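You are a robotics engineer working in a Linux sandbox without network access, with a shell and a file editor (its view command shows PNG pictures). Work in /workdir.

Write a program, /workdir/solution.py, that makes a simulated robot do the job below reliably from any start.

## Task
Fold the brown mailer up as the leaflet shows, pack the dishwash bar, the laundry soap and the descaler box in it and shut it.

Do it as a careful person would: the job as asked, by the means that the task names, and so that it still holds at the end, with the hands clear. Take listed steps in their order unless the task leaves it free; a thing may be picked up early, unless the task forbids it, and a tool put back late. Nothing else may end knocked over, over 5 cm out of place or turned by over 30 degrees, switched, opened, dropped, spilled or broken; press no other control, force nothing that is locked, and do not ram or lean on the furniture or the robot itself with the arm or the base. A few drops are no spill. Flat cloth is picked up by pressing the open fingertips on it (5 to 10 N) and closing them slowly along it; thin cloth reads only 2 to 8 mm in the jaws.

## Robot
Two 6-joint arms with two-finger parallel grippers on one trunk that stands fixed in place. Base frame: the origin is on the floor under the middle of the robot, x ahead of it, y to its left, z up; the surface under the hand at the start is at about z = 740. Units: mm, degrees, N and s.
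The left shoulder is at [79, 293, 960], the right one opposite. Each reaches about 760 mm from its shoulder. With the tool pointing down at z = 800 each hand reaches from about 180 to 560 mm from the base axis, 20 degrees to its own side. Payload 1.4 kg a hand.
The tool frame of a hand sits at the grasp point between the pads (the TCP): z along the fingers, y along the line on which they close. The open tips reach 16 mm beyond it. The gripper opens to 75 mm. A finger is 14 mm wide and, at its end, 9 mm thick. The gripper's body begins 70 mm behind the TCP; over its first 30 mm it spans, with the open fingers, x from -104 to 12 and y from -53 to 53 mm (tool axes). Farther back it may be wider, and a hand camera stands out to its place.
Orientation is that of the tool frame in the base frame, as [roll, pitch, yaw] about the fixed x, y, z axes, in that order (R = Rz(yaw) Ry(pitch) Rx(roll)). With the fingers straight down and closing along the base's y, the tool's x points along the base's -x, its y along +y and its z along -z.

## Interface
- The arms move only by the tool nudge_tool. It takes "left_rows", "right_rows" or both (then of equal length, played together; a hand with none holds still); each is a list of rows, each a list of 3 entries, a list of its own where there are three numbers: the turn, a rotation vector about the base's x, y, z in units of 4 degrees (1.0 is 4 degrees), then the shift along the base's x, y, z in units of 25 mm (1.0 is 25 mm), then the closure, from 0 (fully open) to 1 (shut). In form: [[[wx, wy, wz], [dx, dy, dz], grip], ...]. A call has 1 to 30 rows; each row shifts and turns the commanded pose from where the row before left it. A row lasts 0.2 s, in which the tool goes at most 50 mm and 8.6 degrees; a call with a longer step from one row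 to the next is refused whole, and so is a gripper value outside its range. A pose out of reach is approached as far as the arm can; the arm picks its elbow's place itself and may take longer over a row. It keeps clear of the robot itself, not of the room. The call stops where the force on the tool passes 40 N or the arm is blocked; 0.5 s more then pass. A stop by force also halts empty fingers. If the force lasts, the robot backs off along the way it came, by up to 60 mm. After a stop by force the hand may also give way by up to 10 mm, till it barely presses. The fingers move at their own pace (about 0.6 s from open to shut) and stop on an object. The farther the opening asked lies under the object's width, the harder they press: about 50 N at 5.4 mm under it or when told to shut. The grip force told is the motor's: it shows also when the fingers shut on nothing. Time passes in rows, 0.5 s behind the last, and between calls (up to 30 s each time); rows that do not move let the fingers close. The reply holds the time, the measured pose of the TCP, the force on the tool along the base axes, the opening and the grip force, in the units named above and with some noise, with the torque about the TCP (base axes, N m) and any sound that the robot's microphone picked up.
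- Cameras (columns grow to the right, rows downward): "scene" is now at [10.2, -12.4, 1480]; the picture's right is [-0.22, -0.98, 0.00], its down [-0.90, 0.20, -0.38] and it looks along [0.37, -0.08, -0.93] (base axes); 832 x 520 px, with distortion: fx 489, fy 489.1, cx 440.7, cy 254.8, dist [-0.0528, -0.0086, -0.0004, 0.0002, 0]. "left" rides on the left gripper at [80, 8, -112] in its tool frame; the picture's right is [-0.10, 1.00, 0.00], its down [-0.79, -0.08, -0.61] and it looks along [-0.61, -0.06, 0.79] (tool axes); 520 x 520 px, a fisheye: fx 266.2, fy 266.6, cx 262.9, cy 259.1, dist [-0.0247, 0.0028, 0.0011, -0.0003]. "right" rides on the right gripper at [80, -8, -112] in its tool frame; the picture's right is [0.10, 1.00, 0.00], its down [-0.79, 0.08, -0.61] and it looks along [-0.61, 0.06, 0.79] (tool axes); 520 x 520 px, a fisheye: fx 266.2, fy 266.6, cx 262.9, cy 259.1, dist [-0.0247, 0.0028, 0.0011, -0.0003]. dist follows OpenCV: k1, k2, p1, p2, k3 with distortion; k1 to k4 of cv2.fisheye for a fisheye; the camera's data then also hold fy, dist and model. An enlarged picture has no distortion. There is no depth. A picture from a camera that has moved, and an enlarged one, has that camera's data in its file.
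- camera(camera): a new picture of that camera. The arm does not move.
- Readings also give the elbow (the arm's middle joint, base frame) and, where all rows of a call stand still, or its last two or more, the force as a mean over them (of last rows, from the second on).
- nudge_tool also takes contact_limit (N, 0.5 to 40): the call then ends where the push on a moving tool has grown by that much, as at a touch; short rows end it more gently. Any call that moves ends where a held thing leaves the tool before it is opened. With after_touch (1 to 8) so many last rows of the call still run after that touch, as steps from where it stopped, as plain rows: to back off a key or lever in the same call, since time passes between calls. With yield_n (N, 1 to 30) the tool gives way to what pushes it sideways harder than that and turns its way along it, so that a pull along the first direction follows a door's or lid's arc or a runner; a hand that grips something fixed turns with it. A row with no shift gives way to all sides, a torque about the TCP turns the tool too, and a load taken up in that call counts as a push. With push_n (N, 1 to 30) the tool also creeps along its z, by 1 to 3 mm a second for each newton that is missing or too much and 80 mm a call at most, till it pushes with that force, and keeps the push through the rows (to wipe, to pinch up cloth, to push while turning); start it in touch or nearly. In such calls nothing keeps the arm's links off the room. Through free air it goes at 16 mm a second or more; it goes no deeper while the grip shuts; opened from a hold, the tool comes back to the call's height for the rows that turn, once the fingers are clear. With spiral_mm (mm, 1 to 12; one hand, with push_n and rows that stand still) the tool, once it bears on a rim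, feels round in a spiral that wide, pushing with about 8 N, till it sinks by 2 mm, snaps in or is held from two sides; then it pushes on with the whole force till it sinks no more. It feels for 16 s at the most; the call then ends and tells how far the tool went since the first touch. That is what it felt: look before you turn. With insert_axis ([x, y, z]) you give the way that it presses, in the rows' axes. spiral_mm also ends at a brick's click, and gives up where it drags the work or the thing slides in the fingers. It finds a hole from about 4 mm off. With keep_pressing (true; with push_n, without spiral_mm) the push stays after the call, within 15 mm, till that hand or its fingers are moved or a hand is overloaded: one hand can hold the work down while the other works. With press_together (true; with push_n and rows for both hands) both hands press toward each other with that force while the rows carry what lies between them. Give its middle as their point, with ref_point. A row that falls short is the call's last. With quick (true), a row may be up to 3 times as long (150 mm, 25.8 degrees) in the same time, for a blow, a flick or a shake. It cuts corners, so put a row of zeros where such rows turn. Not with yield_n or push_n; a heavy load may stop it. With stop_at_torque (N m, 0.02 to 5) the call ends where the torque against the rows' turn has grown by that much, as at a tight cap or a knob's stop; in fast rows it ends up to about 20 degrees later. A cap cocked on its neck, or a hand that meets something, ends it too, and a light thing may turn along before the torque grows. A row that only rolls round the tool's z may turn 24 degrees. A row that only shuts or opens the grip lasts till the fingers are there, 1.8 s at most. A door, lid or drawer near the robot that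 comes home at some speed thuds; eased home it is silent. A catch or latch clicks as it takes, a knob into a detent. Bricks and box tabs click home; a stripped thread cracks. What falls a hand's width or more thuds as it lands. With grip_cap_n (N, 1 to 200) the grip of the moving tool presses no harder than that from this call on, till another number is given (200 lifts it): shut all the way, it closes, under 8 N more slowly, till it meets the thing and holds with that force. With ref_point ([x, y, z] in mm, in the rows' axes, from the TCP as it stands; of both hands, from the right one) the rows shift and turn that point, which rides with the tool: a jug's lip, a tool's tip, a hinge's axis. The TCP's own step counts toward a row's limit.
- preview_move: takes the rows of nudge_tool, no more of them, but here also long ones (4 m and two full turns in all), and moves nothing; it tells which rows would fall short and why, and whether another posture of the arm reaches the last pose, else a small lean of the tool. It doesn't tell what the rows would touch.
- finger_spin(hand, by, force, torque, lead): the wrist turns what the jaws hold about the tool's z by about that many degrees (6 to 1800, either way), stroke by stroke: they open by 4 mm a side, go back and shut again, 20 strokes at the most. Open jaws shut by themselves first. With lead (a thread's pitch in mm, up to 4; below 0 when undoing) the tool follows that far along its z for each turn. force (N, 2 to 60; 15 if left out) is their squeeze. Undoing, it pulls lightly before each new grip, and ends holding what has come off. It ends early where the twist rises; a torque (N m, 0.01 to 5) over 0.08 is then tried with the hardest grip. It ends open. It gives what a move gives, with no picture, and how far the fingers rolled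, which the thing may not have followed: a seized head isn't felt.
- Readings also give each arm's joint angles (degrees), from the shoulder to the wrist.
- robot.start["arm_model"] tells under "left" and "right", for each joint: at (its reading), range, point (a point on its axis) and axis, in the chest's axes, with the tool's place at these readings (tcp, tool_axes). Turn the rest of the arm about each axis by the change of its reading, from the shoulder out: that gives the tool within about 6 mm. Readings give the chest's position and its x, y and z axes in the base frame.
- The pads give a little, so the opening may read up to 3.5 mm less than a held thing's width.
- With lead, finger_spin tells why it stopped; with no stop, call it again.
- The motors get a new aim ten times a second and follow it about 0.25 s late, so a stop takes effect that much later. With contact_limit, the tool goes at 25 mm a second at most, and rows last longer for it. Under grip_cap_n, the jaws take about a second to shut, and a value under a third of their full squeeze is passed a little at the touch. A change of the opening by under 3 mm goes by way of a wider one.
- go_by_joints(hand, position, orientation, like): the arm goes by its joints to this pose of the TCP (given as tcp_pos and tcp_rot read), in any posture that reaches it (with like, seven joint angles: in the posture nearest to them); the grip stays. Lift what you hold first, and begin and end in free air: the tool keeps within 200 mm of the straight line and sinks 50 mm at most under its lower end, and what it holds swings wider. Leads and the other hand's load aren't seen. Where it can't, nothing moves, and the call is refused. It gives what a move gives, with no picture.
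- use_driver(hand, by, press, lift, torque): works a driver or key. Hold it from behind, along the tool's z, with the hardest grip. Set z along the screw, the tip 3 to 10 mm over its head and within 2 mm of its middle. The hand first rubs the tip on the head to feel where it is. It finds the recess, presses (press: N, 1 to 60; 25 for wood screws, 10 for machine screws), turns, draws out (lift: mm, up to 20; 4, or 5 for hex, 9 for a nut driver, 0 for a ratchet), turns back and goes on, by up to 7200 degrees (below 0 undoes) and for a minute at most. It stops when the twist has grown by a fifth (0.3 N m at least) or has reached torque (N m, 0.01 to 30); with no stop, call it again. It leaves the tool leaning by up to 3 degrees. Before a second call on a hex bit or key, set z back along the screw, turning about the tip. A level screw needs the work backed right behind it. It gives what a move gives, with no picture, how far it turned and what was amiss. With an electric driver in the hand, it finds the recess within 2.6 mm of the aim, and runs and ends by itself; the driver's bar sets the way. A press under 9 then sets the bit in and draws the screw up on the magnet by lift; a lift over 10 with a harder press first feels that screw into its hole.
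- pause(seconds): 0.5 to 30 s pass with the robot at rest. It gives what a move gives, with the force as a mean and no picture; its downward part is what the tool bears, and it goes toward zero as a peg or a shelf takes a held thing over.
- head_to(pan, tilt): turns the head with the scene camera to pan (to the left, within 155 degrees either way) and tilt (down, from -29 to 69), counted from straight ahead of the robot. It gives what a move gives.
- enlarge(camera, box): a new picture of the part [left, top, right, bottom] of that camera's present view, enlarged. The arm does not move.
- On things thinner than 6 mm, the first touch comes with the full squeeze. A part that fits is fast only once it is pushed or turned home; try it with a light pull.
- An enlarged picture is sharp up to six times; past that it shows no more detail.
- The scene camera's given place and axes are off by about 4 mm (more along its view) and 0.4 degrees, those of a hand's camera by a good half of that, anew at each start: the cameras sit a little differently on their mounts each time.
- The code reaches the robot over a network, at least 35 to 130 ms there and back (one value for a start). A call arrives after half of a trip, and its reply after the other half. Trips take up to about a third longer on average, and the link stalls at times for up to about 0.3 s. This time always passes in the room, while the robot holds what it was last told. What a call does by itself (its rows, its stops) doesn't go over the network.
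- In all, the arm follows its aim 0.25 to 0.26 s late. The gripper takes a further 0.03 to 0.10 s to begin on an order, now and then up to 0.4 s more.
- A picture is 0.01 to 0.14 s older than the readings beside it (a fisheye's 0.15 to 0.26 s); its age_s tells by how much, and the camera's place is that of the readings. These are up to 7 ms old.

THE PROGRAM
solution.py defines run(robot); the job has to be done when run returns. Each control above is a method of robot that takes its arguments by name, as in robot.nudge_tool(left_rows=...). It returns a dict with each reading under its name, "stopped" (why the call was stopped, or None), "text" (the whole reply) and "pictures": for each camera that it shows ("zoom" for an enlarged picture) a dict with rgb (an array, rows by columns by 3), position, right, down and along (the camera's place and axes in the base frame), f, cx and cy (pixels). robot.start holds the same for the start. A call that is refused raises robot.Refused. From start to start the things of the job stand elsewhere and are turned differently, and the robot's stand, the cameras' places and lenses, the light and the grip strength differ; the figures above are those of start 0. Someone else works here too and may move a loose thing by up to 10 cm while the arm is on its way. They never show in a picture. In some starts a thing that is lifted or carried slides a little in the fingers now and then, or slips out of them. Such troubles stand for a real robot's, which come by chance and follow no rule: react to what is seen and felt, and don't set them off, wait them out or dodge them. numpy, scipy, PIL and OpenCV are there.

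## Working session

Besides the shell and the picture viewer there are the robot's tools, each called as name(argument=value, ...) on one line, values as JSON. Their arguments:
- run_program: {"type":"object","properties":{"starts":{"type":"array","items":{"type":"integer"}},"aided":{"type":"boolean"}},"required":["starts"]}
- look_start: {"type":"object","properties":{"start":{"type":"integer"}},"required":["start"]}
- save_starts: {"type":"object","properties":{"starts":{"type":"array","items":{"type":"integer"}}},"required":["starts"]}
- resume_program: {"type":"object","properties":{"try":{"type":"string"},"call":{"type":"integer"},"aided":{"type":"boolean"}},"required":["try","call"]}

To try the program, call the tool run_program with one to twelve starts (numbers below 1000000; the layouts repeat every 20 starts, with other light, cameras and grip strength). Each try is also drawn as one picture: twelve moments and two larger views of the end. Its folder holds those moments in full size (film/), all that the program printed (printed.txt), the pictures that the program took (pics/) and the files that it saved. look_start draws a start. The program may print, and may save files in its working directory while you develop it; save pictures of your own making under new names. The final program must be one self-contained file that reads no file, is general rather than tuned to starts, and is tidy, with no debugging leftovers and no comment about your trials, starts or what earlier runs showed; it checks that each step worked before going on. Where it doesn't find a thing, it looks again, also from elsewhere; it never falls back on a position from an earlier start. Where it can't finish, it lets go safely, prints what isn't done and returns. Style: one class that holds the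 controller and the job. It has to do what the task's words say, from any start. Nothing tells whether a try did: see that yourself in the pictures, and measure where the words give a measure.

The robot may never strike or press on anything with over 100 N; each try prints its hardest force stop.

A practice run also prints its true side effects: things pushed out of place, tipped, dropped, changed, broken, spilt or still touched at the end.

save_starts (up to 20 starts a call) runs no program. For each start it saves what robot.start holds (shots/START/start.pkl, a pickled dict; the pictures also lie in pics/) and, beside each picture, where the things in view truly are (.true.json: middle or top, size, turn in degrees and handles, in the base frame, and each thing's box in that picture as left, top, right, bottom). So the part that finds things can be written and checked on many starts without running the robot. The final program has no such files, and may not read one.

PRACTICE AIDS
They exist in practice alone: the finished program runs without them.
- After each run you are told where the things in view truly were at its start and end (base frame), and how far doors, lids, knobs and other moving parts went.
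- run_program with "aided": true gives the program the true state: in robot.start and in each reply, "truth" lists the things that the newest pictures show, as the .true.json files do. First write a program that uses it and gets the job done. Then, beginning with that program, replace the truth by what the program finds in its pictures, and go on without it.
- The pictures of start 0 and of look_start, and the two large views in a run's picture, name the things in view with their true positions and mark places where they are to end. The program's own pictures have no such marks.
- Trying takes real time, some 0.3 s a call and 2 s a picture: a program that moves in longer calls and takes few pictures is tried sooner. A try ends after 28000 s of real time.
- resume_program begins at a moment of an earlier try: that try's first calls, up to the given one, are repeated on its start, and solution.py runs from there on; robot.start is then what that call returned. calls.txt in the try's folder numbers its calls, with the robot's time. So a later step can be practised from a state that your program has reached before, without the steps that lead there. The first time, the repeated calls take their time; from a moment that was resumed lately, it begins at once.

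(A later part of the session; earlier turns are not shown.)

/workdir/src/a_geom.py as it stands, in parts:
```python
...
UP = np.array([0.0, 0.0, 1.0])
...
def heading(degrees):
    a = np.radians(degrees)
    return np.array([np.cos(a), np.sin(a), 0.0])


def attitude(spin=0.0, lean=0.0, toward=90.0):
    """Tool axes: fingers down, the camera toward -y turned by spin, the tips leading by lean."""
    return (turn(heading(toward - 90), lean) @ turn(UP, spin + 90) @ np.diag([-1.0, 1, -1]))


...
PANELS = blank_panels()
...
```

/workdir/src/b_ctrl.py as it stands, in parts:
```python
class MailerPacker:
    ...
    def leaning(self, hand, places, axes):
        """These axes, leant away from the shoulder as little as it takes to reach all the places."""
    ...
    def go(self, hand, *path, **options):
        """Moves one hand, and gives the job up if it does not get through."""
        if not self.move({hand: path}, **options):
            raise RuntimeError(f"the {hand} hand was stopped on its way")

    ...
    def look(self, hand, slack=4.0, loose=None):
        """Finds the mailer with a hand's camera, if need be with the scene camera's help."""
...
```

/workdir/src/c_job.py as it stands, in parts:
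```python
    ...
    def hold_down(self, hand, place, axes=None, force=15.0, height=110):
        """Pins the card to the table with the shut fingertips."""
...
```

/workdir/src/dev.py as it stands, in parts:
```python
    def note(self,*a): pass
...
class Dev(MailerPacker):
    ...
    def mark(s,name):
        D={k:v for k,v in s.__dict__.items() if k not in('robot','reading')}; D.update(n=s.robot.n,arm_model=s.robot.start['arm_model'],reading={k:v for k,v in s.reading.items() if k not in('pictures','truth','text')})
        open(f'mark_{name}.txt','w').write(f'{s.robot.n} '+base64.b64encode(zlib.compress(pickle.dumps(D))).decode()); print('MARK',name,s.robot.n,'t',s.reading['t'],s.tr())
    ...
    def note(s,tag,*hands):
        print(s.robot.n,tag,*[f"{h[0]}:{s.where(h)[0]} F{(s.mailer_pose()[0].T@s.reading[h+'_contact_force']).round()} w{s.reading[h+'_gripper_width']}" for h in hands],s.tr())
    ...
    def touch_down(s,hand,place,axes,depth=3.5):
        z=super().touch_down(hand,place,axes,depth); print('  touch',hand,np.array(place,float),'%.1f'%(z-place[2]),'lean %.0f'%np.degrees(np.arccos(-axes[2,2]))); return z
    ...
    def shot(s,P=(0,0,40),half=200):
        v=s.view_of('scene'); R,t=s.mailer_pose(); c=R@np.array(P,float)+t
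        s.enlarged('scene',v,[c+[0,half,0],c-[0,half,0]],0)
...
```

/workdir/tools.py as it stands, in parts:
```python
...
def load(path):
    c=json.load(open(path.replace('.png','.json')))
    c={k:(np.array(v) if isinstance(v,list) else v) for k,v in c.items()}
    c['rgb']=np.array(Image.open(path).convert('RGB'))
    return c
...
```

```bash
cd /workdir && cat src/c_job.py src/dev.py build.py dev/x1.py; cat lg.py mont.py show.sh
```

```text
    # Getting ready

    def park(self, *hands):
        """Takes hands up and out to their own sides, clear of the scene camera's view."""
        poses = {}
        for hand in hands:
            axes, place = self.aim[hand]
            high = np.array([max(place[0], 280), place[1], max(place[2], 960)])
            poses[hand] = [(axes, high, self.grip[hand]),
                           (np.diag([-1.0, 1, -1]), np.array([270.0, -SIDE[hand] * 480, 1000]), self.grip[hand])]
        self.send(poses)

    def find_mailer(self):
        self.park(*HANDS)
        for pan, tilt in ((-8, 60), (-25, 56), (12, 56)):
            self.reading = self.robot.head_to(pan=pan, tilt=tilt)
            self.state[self.SLOT["mailer"]] = [330, -140, -90]
            view = self.survey(span=240, swing=60)
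            if view:
                return view
        raise RuntimeError("the flat mailer is not found")

    def calibrate(self, hand):
        """Looks at the flat blank from several postures, which gives the arm's joint offsets."""
        s = SIDE[hand]
        square = turn(UP, -90 - self.state[20])
        measured = False
        for tips, spin, lean in (((50 * s, 110, 120), 0, 10), ((120 * s, 150, 80), 45 * s, 15), ((90 * s, 90, 90), -35 * s, 0)):
            tips = square @ tips
            self.go(hand, (tips, self.leaning(hand, [tips], square @ attitude(spin, lean)), 0.0))
            view = self.view_of(hand)
            if not measured and self.find_fingertips(hand, view):
                measured = True
                view = self.view_of(hand)
            if self.absorb(hand, view, 0.3) is None:
                self.look(hand)

    # Holding and sliding

    def hold_down(self, hand, place, axes=None, force=15.0, height=110):
        """Pins the card to the table with the shut fingertips."""
        spot = np.array([*place, 3.0])
        axes = self.leaning(hand, [spot, spot + height * UP], attitude() if axes is None else axes)
        self.rise(hand, height)
        self.go(hand, (spot + height * UP, axes, 1.0), (spot + 12 * UP, axes))
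        spot[2] = self.touch_down(hand, spot, axes)
        self.go(hand, (spot, axes), force=-force * UP, step=12)

    def slide_blank(self, target):
        """Slides the flat blank under both hands' fingertips to a place (x, y, yaw) in the base frame."""
        for _ in range(3):
            x, y, yaw = np.array(target) - self.state[self.SLOT["mailer"]]
            if np.hypot(x, y) < 12 and abs(yaw) < 4:
                return
            self.frame = {}
            shift = self.mailer_pose()[0].T @ [x, y, 0]
            square = turn(UP, -90 - self.state[20])
            spots = {hand: np.array([SIDE[hand] * 135, 98, 3.0]) for hand in HANDS}
            ways = {hand: [turn(UP, yaw * f) @ spots[hand] + shift * f for f in np.linspace(0, 1, 5)] for hand in HANDS}
            axes = {hand: self.leaning(hand, ways[hand] + [spots[hand] + 70 * UP], square @ attitude()) for hand in HANDS}
            self.move({hand: [(spots[hand] + 70 * UP, axes[hand], 1.0), (spots[hand] + 12 * UP, axes[hand])] for hand in HANDS})
            self.move({hand: [(spots[hand] - 4 * UP, axes[hand])] for hand in HANDS}, step=12)
            level = {hand: (self.where(hand)[0][2] - 3 - 2.5) * UP for hand in HANDS}
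            self.move({hand: [(p + level[hand], axes[hand]) for p in ways[hand]] for hand in HANDS}, step=12)
            self.move({hand: [(ways[hand][-1] + 8 * UP, axes[hand]), (ways[hand][-1] + 90 * UP, axes[hand])] for hand in HANDS})
            self.state[self.SLOT["mailer"]] = target
            self.look("right", slack=15)

    # Creasing

    def crease(self, hand, name, at, length, axes, press=8.0):
        """Lifts a flap that lies on the table by its edge and presses it over flat.

        It springs back to about upright. The finger works at that place along the crease.
        """
        _, crease, out, _ = PANELS[name]
        out = np.array([*out, 0.0])
        root = np.array([*crease, 0.0]) + at * np.abs(out[[1, 0, 2]])
        start = root + out * (length + 8)
        axes = self.leaning(hand, [start, start + 70 * UP, root - out * length], axes)
        self.rise(hand, 80)
        self.go(hand, (start + 80 * UP, axes, 1.0), (start + 60 * UP, axes))
        self.look(hand)
        self.go(hand, (start + 10 * UP, axes))
        table = self.touch_down(hand, start, axes)
        edge = root + out * (length + 2 - press) + table * UP
        self.go(hand, (edge - 0.5 * UP, axes), (edge, axes), (edge + UP, axes), step=5)
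        path = []
        for angle in (2, 4, 7, 11, 16, *range(22, 179, 12)):
            radius = length - np.interp(angle, [35, 90], [0, 13])
            lead = np.interp(angle, [35, 90, 120, 170], [2 - press, 6, 5, 0])
            rise = np.interp(angle, [100, 178], [0, 3])
            across, height = heading(angle)[:2] * radius
            path.append((root + out * (across + lead) + (table + height + rise) * UP, axes))
        self.go(hand, *path, step=25)
        self.note(name, hand)
        self.go(hand, (path[-1][0] + 80 * UP, axes))
        self.angles[name] = 88.0

    def crease_back_flaps(self):
        self.hold_down("left", (-72, 160))
        self.crease("right", "right back ear", 92, 62, attitude())
        self.crease("right", "right wing", 205, 53, attitude())
        self.crease("right", "tuck", 50, 56, attitude(90))
        self.rise("left", 110)
        self.go("left", ((-170, 100, 110), self.leaning("left", [(-170, 100, 110)], attitude())))
        self.hold_down("right", (35, 150))
        self.crease("left", "left back ear", 92, 62, attitude())
        self.crease("left", "left wing", 205, 53, attitude())

    def note(self,*a): pass
import pickle, base64, zlib
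np.set_printoptions(precision=1,suppress=True,linewidth=220)
class Spy:
    def __init__(s,robot,n0=0): s.r=robot; s.n=n0; s.start=robot.start; s.Refused=robot.Refused; s.truth={}; s.log=[]; s.eat(robot.start)
    def eat(s,r):
        for t in r.get('truth',[]): s.truth[t['name']]=dict(t,n=s.n)
    def __getattr__(s,k):
        def f(**kw):
            r=getattr(s.r,k)(**kw); s.n+=1; s.eat(r); s.log.append((s.n,k,{a:b for a,b in r.items() if a not in('pictures','arm_model')}))
            if r.get('stopped'): print('   STOP',s.n,r['stopped'][:200])
            for l in r['text'].split('\n'):
                if 'out of reach' in l: print('   SHORT',s.n,l[:230])
                if 'sound' in l.lower() or 'click' in l or 'thud' in l: print('   SOUND',s.n,l[:200])
            return r
        return f
def draw(view,pose,angles,fit=None,k=1.5):
    im=cv2.resize(np.asarray(view['rgb']),None,fx=k,fy=k,interpolation=cv2.INTER_CUBIC); F=panel_frames(angles)
    for n,(V,_,_) in RIMS.items():
        r,o=F[n]; u=(project(view,(V@r.T+o)@pose[0].T+pose[1])+.5)*k-.5
        cv2.polylines(im,[np.round(np.clip(u,-4000,4000)*8).astype(np.int32)],True,(0,255,255),1,cv2.LINE_AA,3)
    if fit:
        for p,g,l in zip(fit['pixels'],fit['good'],fit['lit']):
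            if l: cv2.circle(im,tuple(np.round((p+.5)*k-.5).astype(int).tolist()),1,(0,0,255) if g else (255,0,0),-1)
    return im
KEEP=('state','covariance','angles','aim','grip','frame','mount','tip_shift')
class Dev(MailerPacker):
    def __init__(s,robot,saved=None):
        if saved is None: super().__init__(Spy(robot)); return
        D=pickle.loads(zlib.decompress(base64.b64decode(saved))); s.robot=Spy(robot,D.pop('n')); s.reading=D.pop('reading'); s.robot.start=dict(robot.start,arm_model=D.pop('arm_model')); s.__dict__.update(D)
    def mark(s,name):
        D={k:v for k,v in s.__dict__.items() if k not in('robot','reading')}; D.update(n=s.robot.n,arm_model=s.robot.start['arm_model'],reading={k:v for k,v in s.reading.items() if k not in('pictures','truth','text')})
        open(f'mark_{name}.txt','w').write(f'{s.robot.n} '+base64.b64encode(zlib.compress(pickle.dumps(D))).decode()); print('MARK',name,s.robot.n,'t',s.reading['t'],s.tr())
    def tr(s):
        T=s.robot.truth; M=T.get('brown mailer',{})
        A=' '.join(''.join(w[0] for w in n.split()[2:])+'=%.0f'%t['now']+('?' if s.robot.n-t['n']>1 else '') for n,t in T.items() if abs(t.get('now',0))>.9)
        return f"[{M.get('centre',[0,0])[:3]} {M.get('yaw')} {M.get('tilt') or ''} {A}]"
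    def note(s,tag,*hands):
        print(s.robot.n,tag,*[f"{h[0]}:{s.where(h)[0]} F{(s.mailer_pose()[0].T@s.reading[h+'_contact_force']).round()} w{s.reading[h+'_gripper_width']}" for h in hands],s.tr())
    def absorb(s,camera,view,slack,loose=None):
        p=s.mailer_pose(); A=dict(s.angles); f=super().absorb(camera,view,slack,loose)
        pickle.dump(({k:v for k,v in view.items() if k not in('light','brown','red')},p,A,f),open(f'v{s.robot.n:03d}.pkl','wb'))
        if f is None: print('  look',s.robot.n,camera,'FAILED'); cv2.imwrite(f'f{s.robot.n:03d}.jpg',draw(view,p,A)[...,::-1]); return f
        cv2.imwrite(f'f{s.robot.n:03d}.jpg',draw(view,f['pose'],f['angles'],f)[...,::-1])
        print('  look',s.robot.n,camera,f['found'],'%.2f'%f['share'],'chg',f['change'],'M',s.state[18:],' '.join(''.join(w[0] for w in n.split())+'=%.0f'%a for n,a in s.angles.items() if a))
        return f
    def touch_down(s,hand,place,axes,depth=3.5):
        z=super().touch_down(hand,place,axes,depth); print('  touch',hand,np.array(place,float),'%.1f'%(z-place[2]),'lean %.0f'%np.degrees(np.arccos(-axes[2,2]))); return z
    def find_fingertips(s,hand,view):
        r=super().find_fingertips(hand,view); print('  tips',hand,r,s.tip_shift[hand]); return r
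    def shot(s,P=(0,0,40),half=200):
        v=s.view_of('scene'); R,t=s.mailer_pose(); c=R@np.array(P,float)+t
        s.enlarged('scene',v,[c+[0,half,0],c-[0,half,0]],0)
    def send(s,poses,step=45.,**o):
        r=super().send(poses,step,**o); W={}
        for h in HANDS:
            R,t=s.frame.get(h) or s.mailer_pose(); a,p=s.offset_pose(h,s.aim[h],1); W[h]=(s.where(h)[0],R.T@(p+a@TIP-t))
        s.robot.log[-1][2]['where']=W; return r
    def a(s,n): return s.robot.truth.get('brown mailer '+n,{}).get('now')
    def done(s): pickle.dump(s.robot.log,open('log.pkl','wb'))
import sys,glob,os
# build.py experiment [run mark]
s=''.join(open(f).read() for f in sorted(glob.glob('src/[a-x]_*.py')))+open('src/dev.py').read()
saved='None'
if len(sys.argv)>2:
    run=sorted(glob.glob(f'runs/{sys.argv[2]}*'))[0]; n,b=open(f'{run}/mark_{sys.argv[3]}.txt').read().split(); saved=repr(b); print('resume',os.path.basename(run),n)
s+=f'\nSAVED={saved}\n'+open(f'dev/{sys.argv[1]}.py').read()+'''
def run(robot):
    d=Dev(robot,SAVED)
    try: main(d)
    except RuntimeError as e: print('GAVE UP',e); d.note('end',*HANDS)
    finally: d.done()
'''
open('solution.py','w').write(s); compile(s,'s','exec')
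def main(d):
    d.find_mailer()
    d.calibrate('right'); d.park('right'); d.calibrate('left'); d.mark('cal')
    print(d.state)
    x,y,yaw=d.state[18:]
    d.slide_blank((np.clip(x-60,200,305),max(y-40,-250),-90)); d.mark('slid')
    d.crease_back_flaps(); d.mark('flaps')
import pickle,sys,glob,numpy as np
from scipy.spatial.transform import Rotation as Rot
np.set_printoptions(precision=1,suppress=True,linewidth=220)
run=sorted(glob.glob('runs/*'))[-1] if sys.argv[1]=='last' else sorted(glob.glob(f'runs/{sys.argv[1]}*'))[0]
L=pickle.load(open(run+'/log.pkl','rb')); h=sys.argv[2]; a,b=int(sys.argv[3]),int(sys.argv[4])
M=None
for i,tag,r in L:
    for t in r.get('truth',[]):
        if t['name']=='brown mailer': M=t
    if not a<=i<=b or h+'_tcp_pos' not in r: continue
    MR=Rot.from_euler('z',M['yaw'],degrees=True).as_matrix(); MO=np.r_[M['centre'][:2],740]
    R=Rot.from_euler('xyz',r[h+'_tcp_rot'],degrees=True).as_matrix(); p=np.array(r[h+'_tcp_pos'])
    A={''.join(w[0] for w in t['name'].split()[2:]):t['now'] for t in r.get('truth',[]) if abs(t.get('now',0))>.25}
    W=r.get('where',{}).get(h)
    print(i,r['t'],*(('aim',W[1],'tip',W[0]) if W else ('read',MR.T@(p+16*R[:,2]-MO))),'F',MR.T@r[h+'_contact_force'],'w',r[h+'_gripper_width'],M['centre'][:2],M['yaw'],A,(r['stopped'] or '')[:30])
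import sys
from PIL import Image, ImageDraw
import numpy as np
# usage: mont.py out cols width run file...
out,cols,w,run=sys.argv[1],int(sys.argv[2]),int(sys.argv[3]),sys.argv[4]
import glob,os
if run=='last': run=sorted(glob.glob('runs/*'))[-1]
elif not os.path.isdir(run): run=glob.glob(f'runs/{int(run):03d}_*')[0]
fs=[]
for a in sys.argv[5:]:
    fs+=sorted(glob.glob(f'{run}/pics/{int(a):03d}_*.png')) if a.isdigit() else sorted(glob.glob(f'{run}/pics/{a}.png'))
ims=[]
for f in fs:
    im=Image.open(f).convert('RGB'); h=int(w*.625)
    s=min(w/im.width,h/im.height) if any('zoom' in g or 'scene' in g for g in fs) else w/im.width
    im=im.resize((int(im.width*s),int(im.height*s)),Image.LANCZOS)
    a=np.array(im).astype(float); a=255*(a/255)**0.75; im=Image.fromarray(a.astype(np.uint8))
    ImageDraw.Draw(im).text((3,3),os.path.basename(f)[:-4],fill=(255,255,0)); ims.append(im)
H=max(i.height for i in ims)
W=Image.new('RGB',(w*cols,H*((len(ims)+cols-1)//cols)))
for i,im in enumerate(ims): W.paste(im,((i%cols)*w,(i//cols)*H))
W.save(f'tmp/{out}.png'); print(len(ims),W.size)
#!/bin/bash
cat $(ls -d runs/* | tail -1)/printed.txt | cut -c1-260
```

```bash
cd /workdir && cat dev/x2.py; ls runs; ls runs/018_*/ runs/018_*/pics | head -80; cat shots/0/pics/*scene*.true.json | head -150
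```

```text
def main(d):
    d.hold_down("left", (-72, 160))
    h='right'; R=attitude(); E=150; y=205
    d.go(h,((E+8,y,80),R,1),((E+8,y,60),R)); d.look(h)
    for gap,dz,push in ((8,-.5,8),(8,-2,8),(8,-2,14),(6,-3.5,14),(5,-3.5,8),(8,-1,20)):
        d.go(h,((E+gap,y,10),R)); z=d.touch_down(h,np.array([E+gap,y,0.]),R)
        out=[]
        for q in (dz,0,1.5,3,6):
            d.go(h,((E+2-push,y,z+q),R),step=5); w=d.where(h)[0]; out.append('%.1f,%.1f:%s'%(w[0]-E,w[2]-z,d.a('right lid wing')))
        print(gap,dz,push,out)
        d.go(h,((E+12,y,10),R))
    d.look(h); d.note('e')
002_start1
003_start19
004_start14
005_start14
006_start12
007_start12
008_start12
009_start12
010_start12
011_start12
012_start12
013_start12
014_start12
014_start14
014_start19
015_start12
016_start12
016_start13
016_start14
016_start2
017_start1
017_start12
017_start14
018_start14
runs/018_start14/:
calls.txt
f036.jpg
f085.jpg
film
film.png
log.pkl
pics
printed.txt
solution.py
v036.pkl
v085.pkl

runs/018_start14/pics:
038_right.json
038_right.png
045_right.json
045_right.png
103_right.json
103_right.png
{"time_s": 0.0, "things": [{"name": "brown mailer", "centre": [272.0, -117.0, 741.0], "size": [216.0, 133.0, 3.0], "yaw": -77.0, "tilt": 0, "foot_top_z": [740.0, 743.0], "box": [389, 209, 546, 329]}, {"name": "dishwash bar", "centre": [530.0, 202.0, 752.0], "size": [75.0, 48.0, 17.0], "yaw": 95.0, "tilt": 0, "foot_top_z": [744.0, 761.0], "box": [230, 150, 279, 188]}, {"name": "brown mailer inside", "top": [276.0, -116.0, 743.0], "size": [172.0, 106.0], "yaw": -77.0}, {"name": "laundry soap", "centre": [446.0, 189.0, 752.0], "size": [80.0, 45.0, 16.0], "yaw": 98.0, "tilt": 0, "foot_top_z": [744.0, 760.0], "box": [238, 189, 293, 230]}, {"name": "descaler box", "centre": [362.0, 177.0, 752.0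], "size": [70.0, 50.0, 16.0], "yaw": 102.0, "tilt": 0, "foot_top_z": [744.0, 760.0], "box": [251, 231, 303, 275]}, {"name": "brown mailer back wall", "centre": [367.0, -94.0, 741.0], "moves": "turns", "axis": [0.23, -0.97, 0.0], "pivot": [337.0, -101.0, 741.0], "now": -0.0, "shut_open": [90.0, 0.0], "box": [375, 188, 505, 260]}, {"name": "picking tray", "centre": [446.0, 189.0, 745.0], "size": [130.0, 270.0, 10.0], "yaw": 98.0, "tilt": 0, "foot_top_z": [740.0, 750.0], "box": [214, 137, 324, 295]}, {"name": "shelf divider", "centre": [360.0, 347.0, 775.0], "size": [5.0, 111.0, 55.0], "yaw": 0.0, "tilt": 0, "foot_top_z": [748.0, 803.0], "box": [123, 256, 207, 284]}, {"name": "brown mailer left back ear", "centre": [335.0, 37.0, 741.0], "handles": [[325.0, 60.0, 741.0]], "moves": "turns", "axis": [0.97, 0.23, 0.0], "pivot": [344.0, 8.0, 741.0], "now": 0.0, "shut_open": [90.0, 0.0], "box": [344, 230, 390, 274]}, {"name": "shelf divider", "centre": [310.0, 347.0, 775.0], "size": [5.0, 111.0, 55.0], "yaw": 0.0, "tilt": 0, "foot_top_z": [748.0, 803.0], "box": [122, 286, 208, 314]}, {"name": "brown mailer left outer wall", "centre": [240.0, 20.0, 741.0], "moves": "turns", "axis": [0.97, 0.23, 0.0], "pivot": [247.0, -11.0, 741.0], "now": 0.0, "shut_open": [90.0, 0.0], "box": [352, 261, 421, 338]}, {"name": "shelf divider", "centre": [410.0, 347.0, 775.0], "size": [5.0, 111.0, 55.0], "yaw": 0.0, "tilt": 0, "foot_top_z": [748.0, 803.0], "box": [123, 227, 206, 256]}, {"name": "brown mailer lid", "centre": [461.0, -72.0, 741.0], "moves": "turns", "axis": [0.23, -0.97, 0.0], "pivot": [398.0, -87.0, 741.0], "now": 0.0, "shut_open": [90.0, 0.0], "box": [350, 140, 474, 227]}, {"name": "brown mailer front wall", "centre": [177.0, -139.0, 741.0], "moves": "turns", "axis": [-0.23, 0.97, 0.0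], "pivot": [207.0, -132.0, 741.0], "now": 0.0, "shut_open": [90.0, 0.0], "box": [450, 277, 558, 323]}, {"name": "brown mailer right back ear", "centre": [397.0, -226.0, 741.0], "handles": [[399.0, -250.0, 741.0]], "moves": "turns", "axis": [-0.97, -0.23, 0.0], "pivot": [392.0, -196.0, 741.0], "now": 0.0, "shut_open": [90.0, 0.0], "box": [495, 175, 534, 208]}, {"name": "brown mailer left lid wing", "centre": [435.0, 46.0, 741.0], "handles": [[444.0, 71.0, 741.0]], "moves": "turns", "axis": [0.97, 0.23, 0.0], "pivot": [437.0, 22.0, 741.0], "now": 0.0, "shut_open": [90.0, 0.0], "box": [327, 170, 379, 228]}]}
```

View /workdir/start0/pics/000_scene.png

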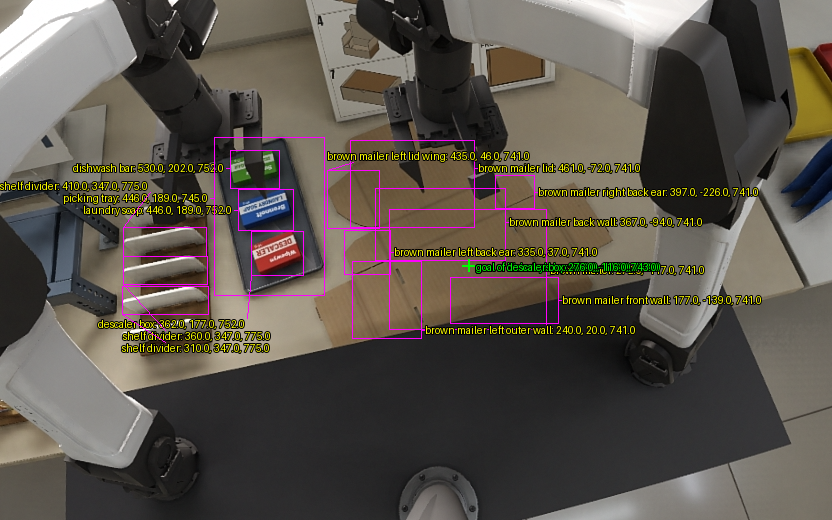

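```bash
cd /workdir && ls tmp | head -80; ls runs/002_start1/pics | head -40; cat runs/018_start14/printed.txt; python3 -c "
import pickle
L=pickle.load(open('runs/018_start14/log.pkl','rb'))
names={}
for i,k,r in L:
    for t in r.get('truth',[]): names[t['name']]=t
for n,t in names.items(): print(n,{k:v for k,v in t.items() if k not in('name','box')})
"
```

```text
a.png
all0.png
all1.png
b.png
cal.pkl
rect.png
rect.py
000_left.json
000_left.png
000_right.json
000_right.png
000_scene.json
000_scene.png
  touch left [-72. 160.   3.] 1.6 lean 20
  look 36 right 134 0.99 chg [-1.8 -4.2 -2.1 -0.1  0.2  0.5] M [ 267.8 -186.5  -88. ] 
  touch right [158. 205.   0.] 1.7 lean 0
8 -0.5 8 ['3.9,1.9:-0.1', '3.9,1.8:-0.1', '4.2,2.4:-0.0', '-3.6,2.5:-0.0', '-4.0,4.3:-0.0']
  touch right [158. 205.   0.] 0.2 lean 0
8 -2 8 ['4.6,0.7:-0.0', '4.6,0.9:-0.0', '4.7,1.7:-0.0', '4.1,2.4:1.1', '4.4,4.9:3.5']
  touch right [158. 205.   0.] 0.2 lean 0
8 -2 14 ['5.0,0.4:0.9', '3.8,1.5:0.9', '3.8,1.6:0.9', '3.3,1.9:1.1', '3.5,4.6:3.7']
  touch right [156. 205.   0.] 0.5 lean 0
6 -3.5 14 ['3.3,0.2:0.0', '3.8,1.1:0.0', '3.5,1.4:0.1', '3.6,1.6:0.4', '3.3,5.2:3.7']
  touch right [155. 205.   0.] 0.2 lean 0
5 -3.5 8 ['3.9,0.4:0.0', '3.9,1.2:0.3', '4.2,1.6:0.3', '3.9,2.1:0.7', '4.1,4.6:3.0']
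  touch right [158. 205.   0.] 0.0 lean 0
8 -1 20 ['1.3,1.7:0.8', '1.2,1.9:0.8', '1.1,2.3:1.0', '1.2,3.0:1.7', '1.1,5.5:4.2']
  look 85 right 112 0.92 chg [2.6 2.6 0.6 0.2 0.  1. ] M [ 268.1 -187.   -87.1] 
85 e [[275.0, -180.0, 742.0] -88.0  ]
brown mailer {'centre': [275.0, -180.0, 742.0], 'size': [216.0, 133.0, 3.0], 'yaw': -88.0, 'tilt': 0, 'foot_top_z': [740.0, 743.0]}
dishwash bar {'centre': [511.0, 231.0, 752.0], 'size': [75.0, 48.0, 17.0], 'yaw': 101.0, 'tilt': 0, 'foot_top_z': [744.0, 761.0]}
brown mailer inside {'top': [279.0, -179.0, 743.0], 'size': [172.0, 106.0], 'yaw': -88.0}
laundry soap {'centre': [428.0, 210.0, 752.0], 'size': [80.0, 45.0, 16.0], 'yaw': 104.0, 'tilt': 0, 'foot_top_z': [744.0, 760.0]}
descaler box {'centre': [346.0, 190.0, 752.0], 'size': [70.0, 50.0, 16.0], 'yaw': 107.0, 'tilt': 0, 'foot_top_z': [744.0, 760.0]}
brown mailer right back ear {'centre': [377.0, -310.0, 742.0], 'handles': [[375.0, -335.0, 742.0]], 'moves': 'turns', 'axis': [-1.0, -0.04, 0.0], 'pivot': [378.0, -280.0, 742.0], 'now': 0.0, 'shut_open': [90.0, 0.0]}
brown mailer left back ear {'centre': [366.0, -41.0, 742.0], 'handles': [[361.0, -16.0, 742.0]], 'moves': 'turns', 'axis': [1.0, 0.04, 0.0], 'pivot': [369.0, -71.0, 741.0], 'now': 0.1, 'shut_open': [90.0, 0.0]}
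brown mailer right outer wall {'centre': [281.0, -319.0, 742.0], 'moves': 'turns', 'axis': [-1.0, -0.04, 0.0], 'pivot': [280.0, -288.0, 742.0], 'now': -0.0, 'shut_open': [90.0, 0.0]}
brown mailer right wall top {'centre': [282.0, -354.0, 742.0], 'moves': 'turns', 'axis': [-1.0, -0.04, 0.0], 'pivot': [282.0, -351.0, 742.0], 'now': -0.0, 'shut_open': [90.0, 0.0]}
brown mailer right inner wall {'centre': [281.0, -389.0, 742.0], 'handles': [[282.0, -412.0, 742.0]], 'moves': 'turns', 'axis': [-1.0, -0.03, 0.0], 'pivot': [280.0, -357.0, 742.0], 'now': 0.0, 'shut_open': [90.0, 0.0]}
brown mailer left outer wall {'centre': [269.0, -40.0, 742.0], 'moves': 'turns', 'axis': [1.0, 0.04, 0.0], 'pivot': [270.0, -71.0, 742.0], 'now': 0.0, 'shut_open': [90.0, 0.0]}
brown mailer right lid wing {'centre': [476.0, -292.0, 742.0], 'handles': [[491.0, -314.0, 742.0]], 'moves': 'turns', 'axis': [-1.0, -0.04, 0.0], 'pivot': [472.0, -268.0, 741.0], 'now': 0.5, 'shut_open': [90.0, 0.0]}
brown mailer left wall top {'centre': [268.0, -5.0, 742.0], 'moves': 'turns', 'axis': [1.0, 0.04, 0.0], 'pivot': [268.0, -8.0, 742.0], 'now': -0.0, 'shut_open': [90.0, 0.0]}
brown mailer left lid wing {'centre': [466.0, -51.0, 742.0], 'handles': [[479.0, -28.0, 742.0]], 'moves': 'turns', 'axis': [1.0, 0.04, 0.0], 'pivot': [464.0, -74.0, 741.0], 'now': 0.2, 'shut_open': [90.0, 0.0]}
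brown mailer left inner wall {'centre': [267.0, 29.0, 742.0], 'handles': [[267.0, 53.0, 742.0]], 'moves': 'turns', 'axis': [1.0, 0.03, 0.0], 'pivot': [268.0, -2.0, 742.0], 'now': -0.0, 'shut_open': [90.0, 0.0]}
brown mailer back wall {'centre': [373.0, -175.0, 741.0], 'moves': 'turns', 'axis': [0.04, -1.0, 0.0], 'pivot': [342.0, -177.0, 742.0], 'now': -0.0, 'shut_open': [90.0, 0.0]}
brown mailer lid {'centre': [469.0, -171.0, 741.0], 'moves': 'turns', 'axis': [0.04, -1.0, 0.0], 'pivot': [404.0, -174.0, 741.0], 'now': 0.1, 'shut_open': [90.0, 0.0]}
brown mailer tuck flap {'centre': [562.0, -167.0, 742.0], 'handles': [[582.0, -167.0, 742.0]], 'moves': 'turns', 'axis': [0.04, -1.0, 0.0], 'pivot': [534.0, -169.0, 741.0], 'now': 0.0, 'shut_open': [90.0, 0.0]}
```

```bash
cd /workdir && ls runs/00[3-6]*/pics | head -80; ls pics; cat runs/018_start14/calls.txt | tail -20
```

```text
runs/003_start19/pics:
000_left.json
000_left.png
000_right.json
000_right.png
000_scene.json
000_scene.png
003_scene.json
003_scene.png
004_zoom.json
004_zoom.png
005_zoom.json
005_zoom.png
006_zoom.json
006_zoom.png
007_zoom.json
007_zoom.png
008_zoom.json
008_zoom.png
010_scene.json
010_scene.png
011_zoom.json
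011_zoom.png
012_zoom.json
012_zoom.png
013_zoom.json
013_zoom.png
014_zoom.json
014_zoom.png
015_zoom.json
015_zoom.png
016_zoom.json
016_zoom.png
017_zoom.json
017_zoom.png

runs/004_start14/pics:
000_left.json
000_left.png
000_right.json
000_right.png
000_scene.json
000_scene.png
004_scene.json
004_scene.png
010_zoom.json
010_zoom.png
014_zoom.json
014_zoom.png
019_zoom.json
019_zoom.png
024_zoom.json
024_zoom.png
026_right.json
026_right.png
031_right.json
031_right.png
047_right.json
047_right.png
048_zoom.json
048_zoom.png
055_right.json
055_right.png

runs/005_start14/pics:
000_left.json
000_left.png
000_right.json
000_right.png
000_scene.json
000_scene.png
007_scene.json
007_scene.png
013_zoom.json
013_zoom.png
015_zoom.json
015_zoom.png
017_zoom.json
017_zoom.png
024_zoom.json
66 81.3 s nudge_tool
67 82.2 s nudge_tool
68 83.1 s nudge_tool
69 84.0 s nudge_tool
70 85.0 s nudge_tool
71 86.3 s nudge_tool
72 87.2 s nudge_tool
73 88.1 s nudge_tool
74 88.9 s nudge_tool
75 89.8 s nudge_tool
76 90.7 s nudge_tool
77 91.5 s nudge_tool
78 92.6 s nudge_tool
79 94.4 s nudge_tool
80 95.3 s nudge_tool
81 96.2 s nudge_tool
82 97.1 s nudge_tool
83 98.0 s nudge_tool
84 98.8 s nudge_tool
85 99.0 s camera
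```

View /workdir/runs/018_start14/film.png

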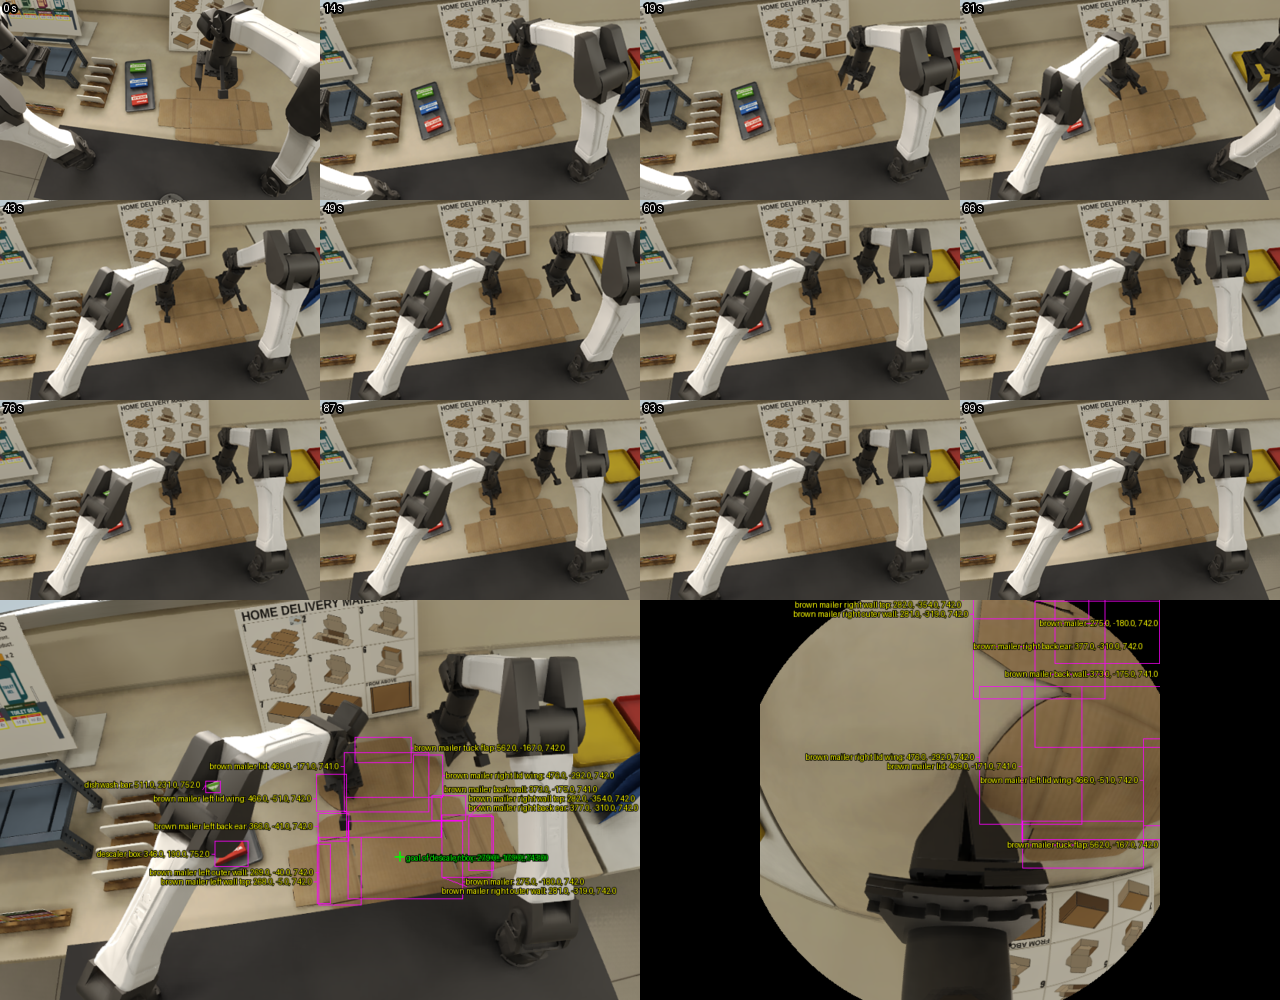

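```bash
cd /workdir && python3 mont.py a 2 800 3 4 5 6 7
```

```text
4 (1600, 996)
```

View /workdir/tmp/a.png

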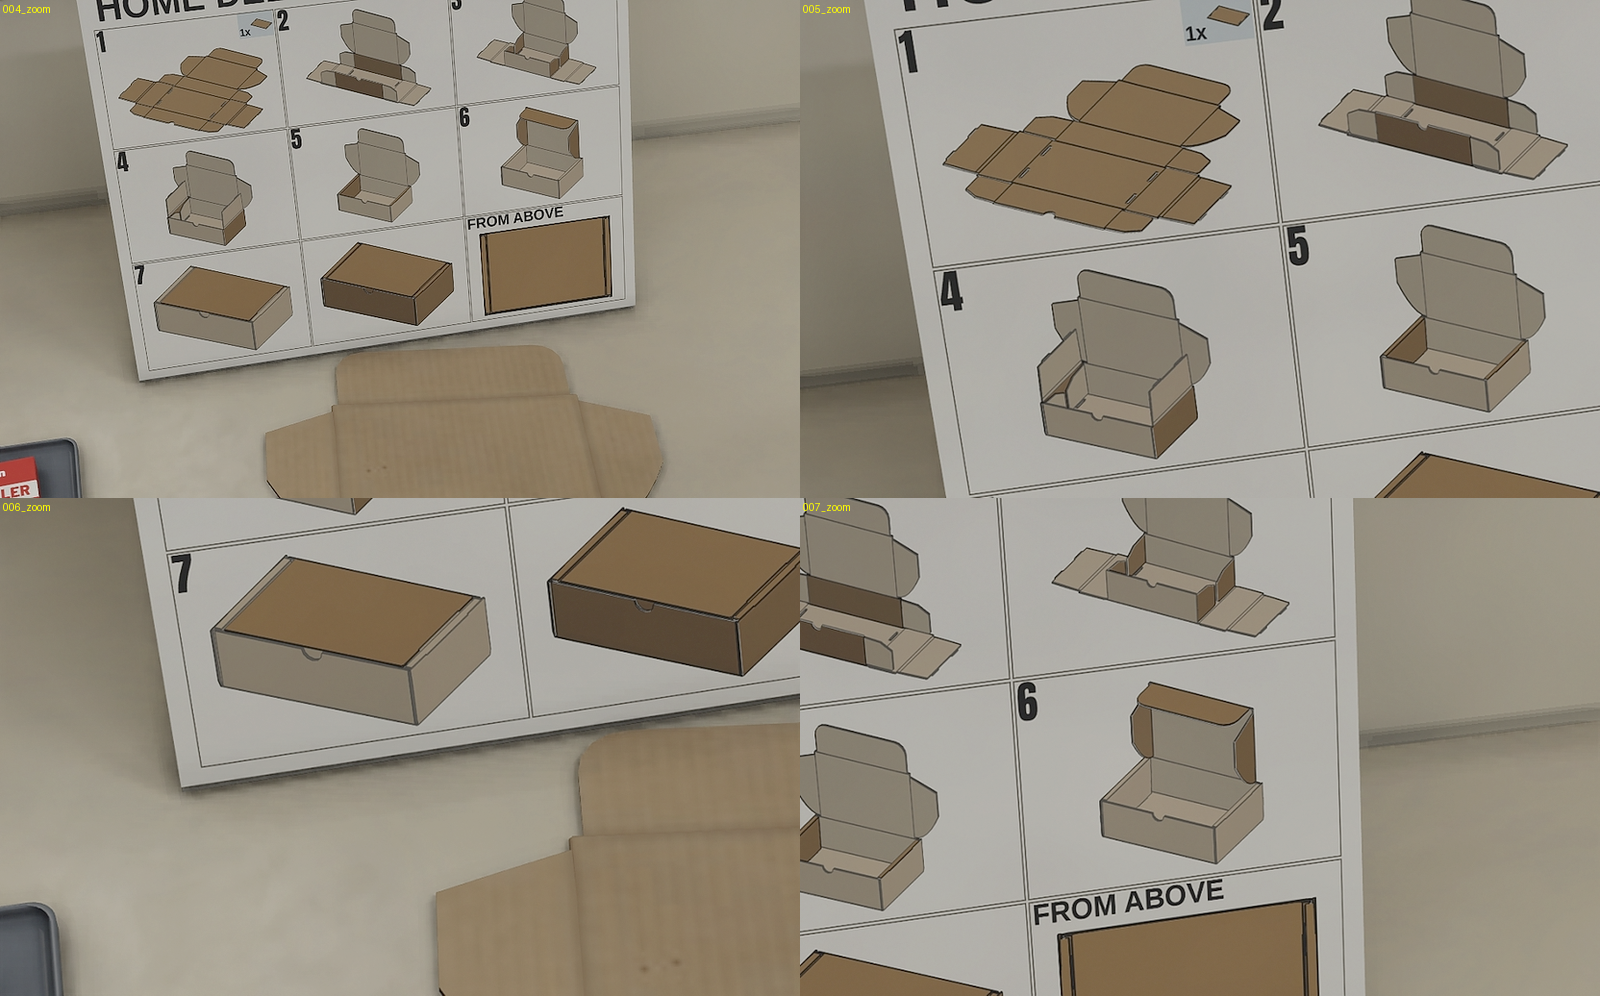

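```bash
cd /workdir && cat > dev/x3.py <<'E'
def crease(d, hand, name, at, length, axes, end=178, press=11.0):
    _, cr, out, _ = PANELS[name]
    out = np.array([*out, 0.0])
    root = np.array([*cr, 0.0]) + at * np.abs(out[[1, 0, 2]])
    front = 3.8 if abs(axes[:,1]@out)>.7 else 8
    start = root + out * (length + front + 4)
    axes = d.leaning(hand, [start, start + 70 * UP, root - out * length], axes)
    d.rise(hand, 80)
    d.go(hand, (start + 80 * UP, axes, 1.0), (start + 60 * UP, axes))
    d.look(hand)
    d.go(hand, (start + 10 * UP, axes))
    table = d.touch_down(hand, start, axes)
    edge = root + out * (length + front - press) + table * UP
    d.go(hand, (edge - 3 * UP, axes), (edge, axes), (edge + 1.5*UP, axes), step=5)
    path = []
    for angle in (3, 5, 8, 12, 16, *range(22, end+1, 12)):
        radius = length - np.interp(angle, [35, 90], [0, 13])
        lead = np.interp(angle, [35, 90, 120, 170], [front - press, front+2, front+1, 0])
        rise = np.interp(angle, [100, 178], [0, 3])
        across, height = heading(angle)[:2] * radius
        path.append((root + out * (across + lead) + (table + height + rise) * UP, axes))
    for k in range(0,len(path),5):
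        d.go(hand, *path[k:k+5], step=25); d.note(name, hand)
    d.go(hand, (path[-1][0] + 80 * UP, axes))
    d.angles[name] = .55*min(end,172)-5.5
    d.note(name, hand)
def main(d):
    d.hold_down("left", (-60, 165))
    crease(d,"right", "right wing", 205, 53, attitude())
    crease(d,"right", "tuck", 50, 56, attitude(), end=142)
    d.look('right')
    d.rise("left", 110)
    d.go("left", ((-170, 160, 110), d.leaning("left", [(-170, 160, 110)], attitude())))
    d.hold_down("right", (35, 150))
    crease(d,"left", "left wing", 205, 53, attitude())
    d.look('left'); d.mark('flaps'); d.shot()
E
python3 build.py x3 017_start14 slid
```

```text
resume 017_start14 30
```

resume_program(try="017_start14", call=30, aided=true)

```text
start 14: the program ran to its end; ended at 100 s after 44 calls; force stops 0; side effects: parcel lid is still touched; picture: runs/019_start14/film.png
truly, at the start (base frame, mm): brown mailer middle [324.0, -141.0, 741.0], turned -85.0 degrees; dishwash bar middle [511.0, 231.0, 752.0], turned 101.0 degrees; brown mailer inside top [328.0, -141.0, 743.0], turned -85.0 degrees; laundry soap middle [428.0, 210.0, 752.0], turned 104.0 degrees; descaler box middle [346.0, 190.0, 752.0], turned 107.0 degrees; brown mailer left outer wall middle [312.0, -2.0, 741.0], turned to 0.0 degrees (shut 90.0, open 0.0); brown mailer back wall middle [422.0, -132.0, 741.0], turned to -0.0 degrees (shut 90.0, open 0.0); brown mailer front wall middle [227.0, -150.0, 741.0], turned to 0.0 degrees (shut 90.0, open 0.0); brown mailer left wall top middle [309.0, 33.0, 741.0], turned to 0.0 degrees (shut 90.0, open 0.0); brown mailer left back ear middle [409.0, 2.0, 741.0], turned to 0.0 degrees (shut 90.0, open 0.0); brown mailer left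 front ear middle [216.0, -15.0, 741.0], turned to -0.0 degrees (shut 90.0, open 0.0); bath cleaner card middle [246.0, 574.0, 778.0], turned -90.0 degrees; shelf divider middle [310.0, 397.0, 775.0], turned 0.0 degrees; brown mailer left inner wall middle [306.0, 67.0, 741.0], turned to 0.0 degrees (shut 90.0, open 0.0); shelf divider middle [360.0, 397.0, 775.0], turned 0.0 degrees; brown mailer right outer wall middle [336.0, -280.0, 741.0], turned to 0.0 degrees (shut 90.0, open 0.0)
truly, at the end (base frame, mm): brown mailer middle [273.0, -178.0, 742.0], turned -88.0 degrees; dishwash bar middle [511.0, 231.0, 752.0], turned 101.0 degrees; brown mailer inside top [277.0, -178.0, 743.0], turned -88.0 degrees; laundry soap middle [428.0, 210.0, 752.0], turned 104.0 degrees; descaler box middle [346.0, 190.0, 752.0], turned 107.0 degrees; brown mailer lid middle [468.0, -170.0, 741.0], turned to 0.0 degrees (shut 90.0, open 0.0); brown mailer back wall middle [371.0, -174.0, 741.0], turned to -0.0 degrees (shut 90.0, open 0.0); brown mailer right lid wing middle [473.0, -267.0, 765.0], turned to 88.3 degrees (shut 90.0, open 0.0); brown mailer left lid wing middle [464.0, -49.0, 742.0], turned to 0.2 degrees (shut 90.0, open 0.0); brown mailer right back ear middle [376.0, -309.0, 742.0], turned to 0.1 degrees (shut 90.0, open 0.0); brown mailer tuck flap middle [560.0, -166.0, 742.0], turned to 0.0 degrees (shut 90.0, open 0.0); brown mailer left back ear middle [364.0, -39.0, 742.0], turned to 0.1 degrees (shut 90.0, open 0.0); brown mailer right outer wall middle [279.0, -318.0, 741.0], turned to 0.0 degrees (shut 90.0, open 0.0); brown mailer right wall top middle [281.0, -353.0, 742.0], turned to 0.0 degrees (shut 90.0, open 0.0); brown mailer right inner wall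 middle [282.0, -387.0, 742.0], turned to -0.0 degrees (shut 90.0, open 0.0); brown mailer left outer wall middle [267.0, -38.0, 742.0], turned to -0.0 degrees (shut 90.0, open 0.0)
truly, parts that move: brown mailer left outer wall turns from 90 (shut) to 0 (open) degrees: 0 at the start, 0 to 0 on the way, -0 at the end; brown mailer back wall turns from 90 (shut) to 0 (open) degrees: -0 at the start, -0.1 to -0 on the way, -0 at the end; brown mailer front wall turns from 90 (shut) to 0 (open) degrees: 0 at the start, 0 to 0 on the way, 0 at the end; brown mailer left wall top turns from 90 (shut) to 0 (open) degrees: 0 at the start, 0 to 0 on the way, 0 at the end; brown mailer left back ear turns from 90 (shut) to 0 (open) degrees: 0 at the start, 0 to 0.1 on the way, 0.1 at the end; brown mailer left front ear turns from 90 (shut) to 0 (open) degrees: -0 at the start, -0 to -0 on the way, -0 at the end; brown mailer left inner wall turns from 90 (shut) to 0 (open) degrees: 0 at the start, 0 to 0 on the way, 0 at the end; brown mailer right outer wall turns from 90 (shut) to 0 (open) degrees: 0 at the start, 0 to 0 on the way, 0 at the end
  touch left [-60. 165.   3.] 1.5 lean 20
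  look 36 right 131 0.98 chg [-1.4 -4.5 -1.6  0.   0.1  0.3] M [ 268.8 -186.1  -88.2] 
  touch right [157.8 205.    0. ] -0.6 lean 0
40 right wing r:[152.9 204.7  12.3] F[ 4.  0. -3.] w0.0 [[274.0, -179.0, 742.0] -88.0  rlw=11]
41 right wing r:[131.8 205.6  43.8] F[ 6. -1.  4.] w0.0 [[274.0, -180.0, 742.0] -88.0  rlw=53]
42 right wing r:[ 84.5 203.9  34.9] F[2. 0. 3.] w0.0 [[274.0, -179.0, 742.0] -88.0  rlw=117]
43 right wing r:[ 63.  204.    7.4] F[ 2. -3.  5.] w0.0 [[274.0, -179.0, 742.0] -88.0  rlw=172]
44 right wing r:[ 58.8 203.5  82.2] F[ 0. -4.  0.] w0.0 [[274.0, -179.0, 742.0] -88.0  rlw=91]
  look 46 right 92 1.00 chg [ 3.8  0.2  0.3 -0.   0.1  0.3] M [ 272.1 -186.4  -87.9] rw=89
  touch right [ 50.  326.5   0. ] 0.8 lean 15
50 tuck r:[ 49.6 308.2  15.9] F[ 0.  3. -0.] w0.0 [[274.0, -179.0, 742.0] -88.0  rlw=88]
51 tuck r:[ 49.3 278.1  44. ] F[-0.  6. -0.] w0.0 [[274.0, -179.0, 742.0] -88.0  rlw=88]
52 tuck r:[ 49.9 235.4  34. ] F[-0.  2. -1.] w0.0 [[274.0, -179.0, 742.0] -88.0  rlw=88]
53 tuck r:[ 50.3 227.9  27.4] F[-1.  4. -1.] w0.0 [[274.0, -179.0, 742.0] -88.0  rlw=88]
54 tuck r:[ 50.2 228.1 106.5] F[-0. -1. -1.] w0.0 [[274.0, -179.0, 742.0] -88.0  rlw=88]
  look 55 right 105 0.78 chg [ 0.5  3.5 -0.9  0.1  0.   0.4] M [ 272.2 -184.6  -87.6] rw=88 t=85
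  touch right [ 35. 150.   3.] -0.3 lean 0
  look 63 left 71 0.57 chg [-2.6  1.2 -1.4  0.   0.1  0.2] M [ 271.2 -184.6  -87.3] rw=87 t=85
  touch left [-157.8  205.     0. ] 2.2 lean 25
67 left wing l:[-143.4  205.4   12.8] F[-0.  0. -0.] w0.1 [[273.0, -178.0, 742.0] -88.0  rlw=88]
68 left wing l:[-114.8  204.6   44.4] F[-2. -2.  0.] w0.1 [[273.0, -178.0, 742.0] -88.0  rlw=88]
69 left wing l:[-76.2 204.4  33.9] F[-4. -5. -0.] w0.1 [[273.0, -178.0, 742.0] -88.0  rlw=88]
70 left wing l:[-57.9 203.    8.5] F[-2. -2.  2.] w0.1 [[273.0, -178.0, 742.0] -88.0  rlw=88]
71 left wing l:[-58.2 203.9  86.2] F[-3. -4. -1.] w0.1 [[273.0, -178.0, 742.0] -88.0  rlw=88]
  look 72 left FAILED
  look 73 scene 139 0.62 chg [ 0.7 -3.   0.   0.  -0.   0.1] M [ 270.2 -183.2  -87.3] rw=89 t=85 lw=89
  look 74 left FAILED
GAVE UP the mailer is not seen as it should be
74 end l:[-56.5 204.6  85.2] F[-3. -4. -1.] w0.1 r:[ 36.2 150.8   1.1] F[ 1. -0. 11.] w0.0 [[273.0, -178.0, 742.0] -88.0  rlw=88]
```

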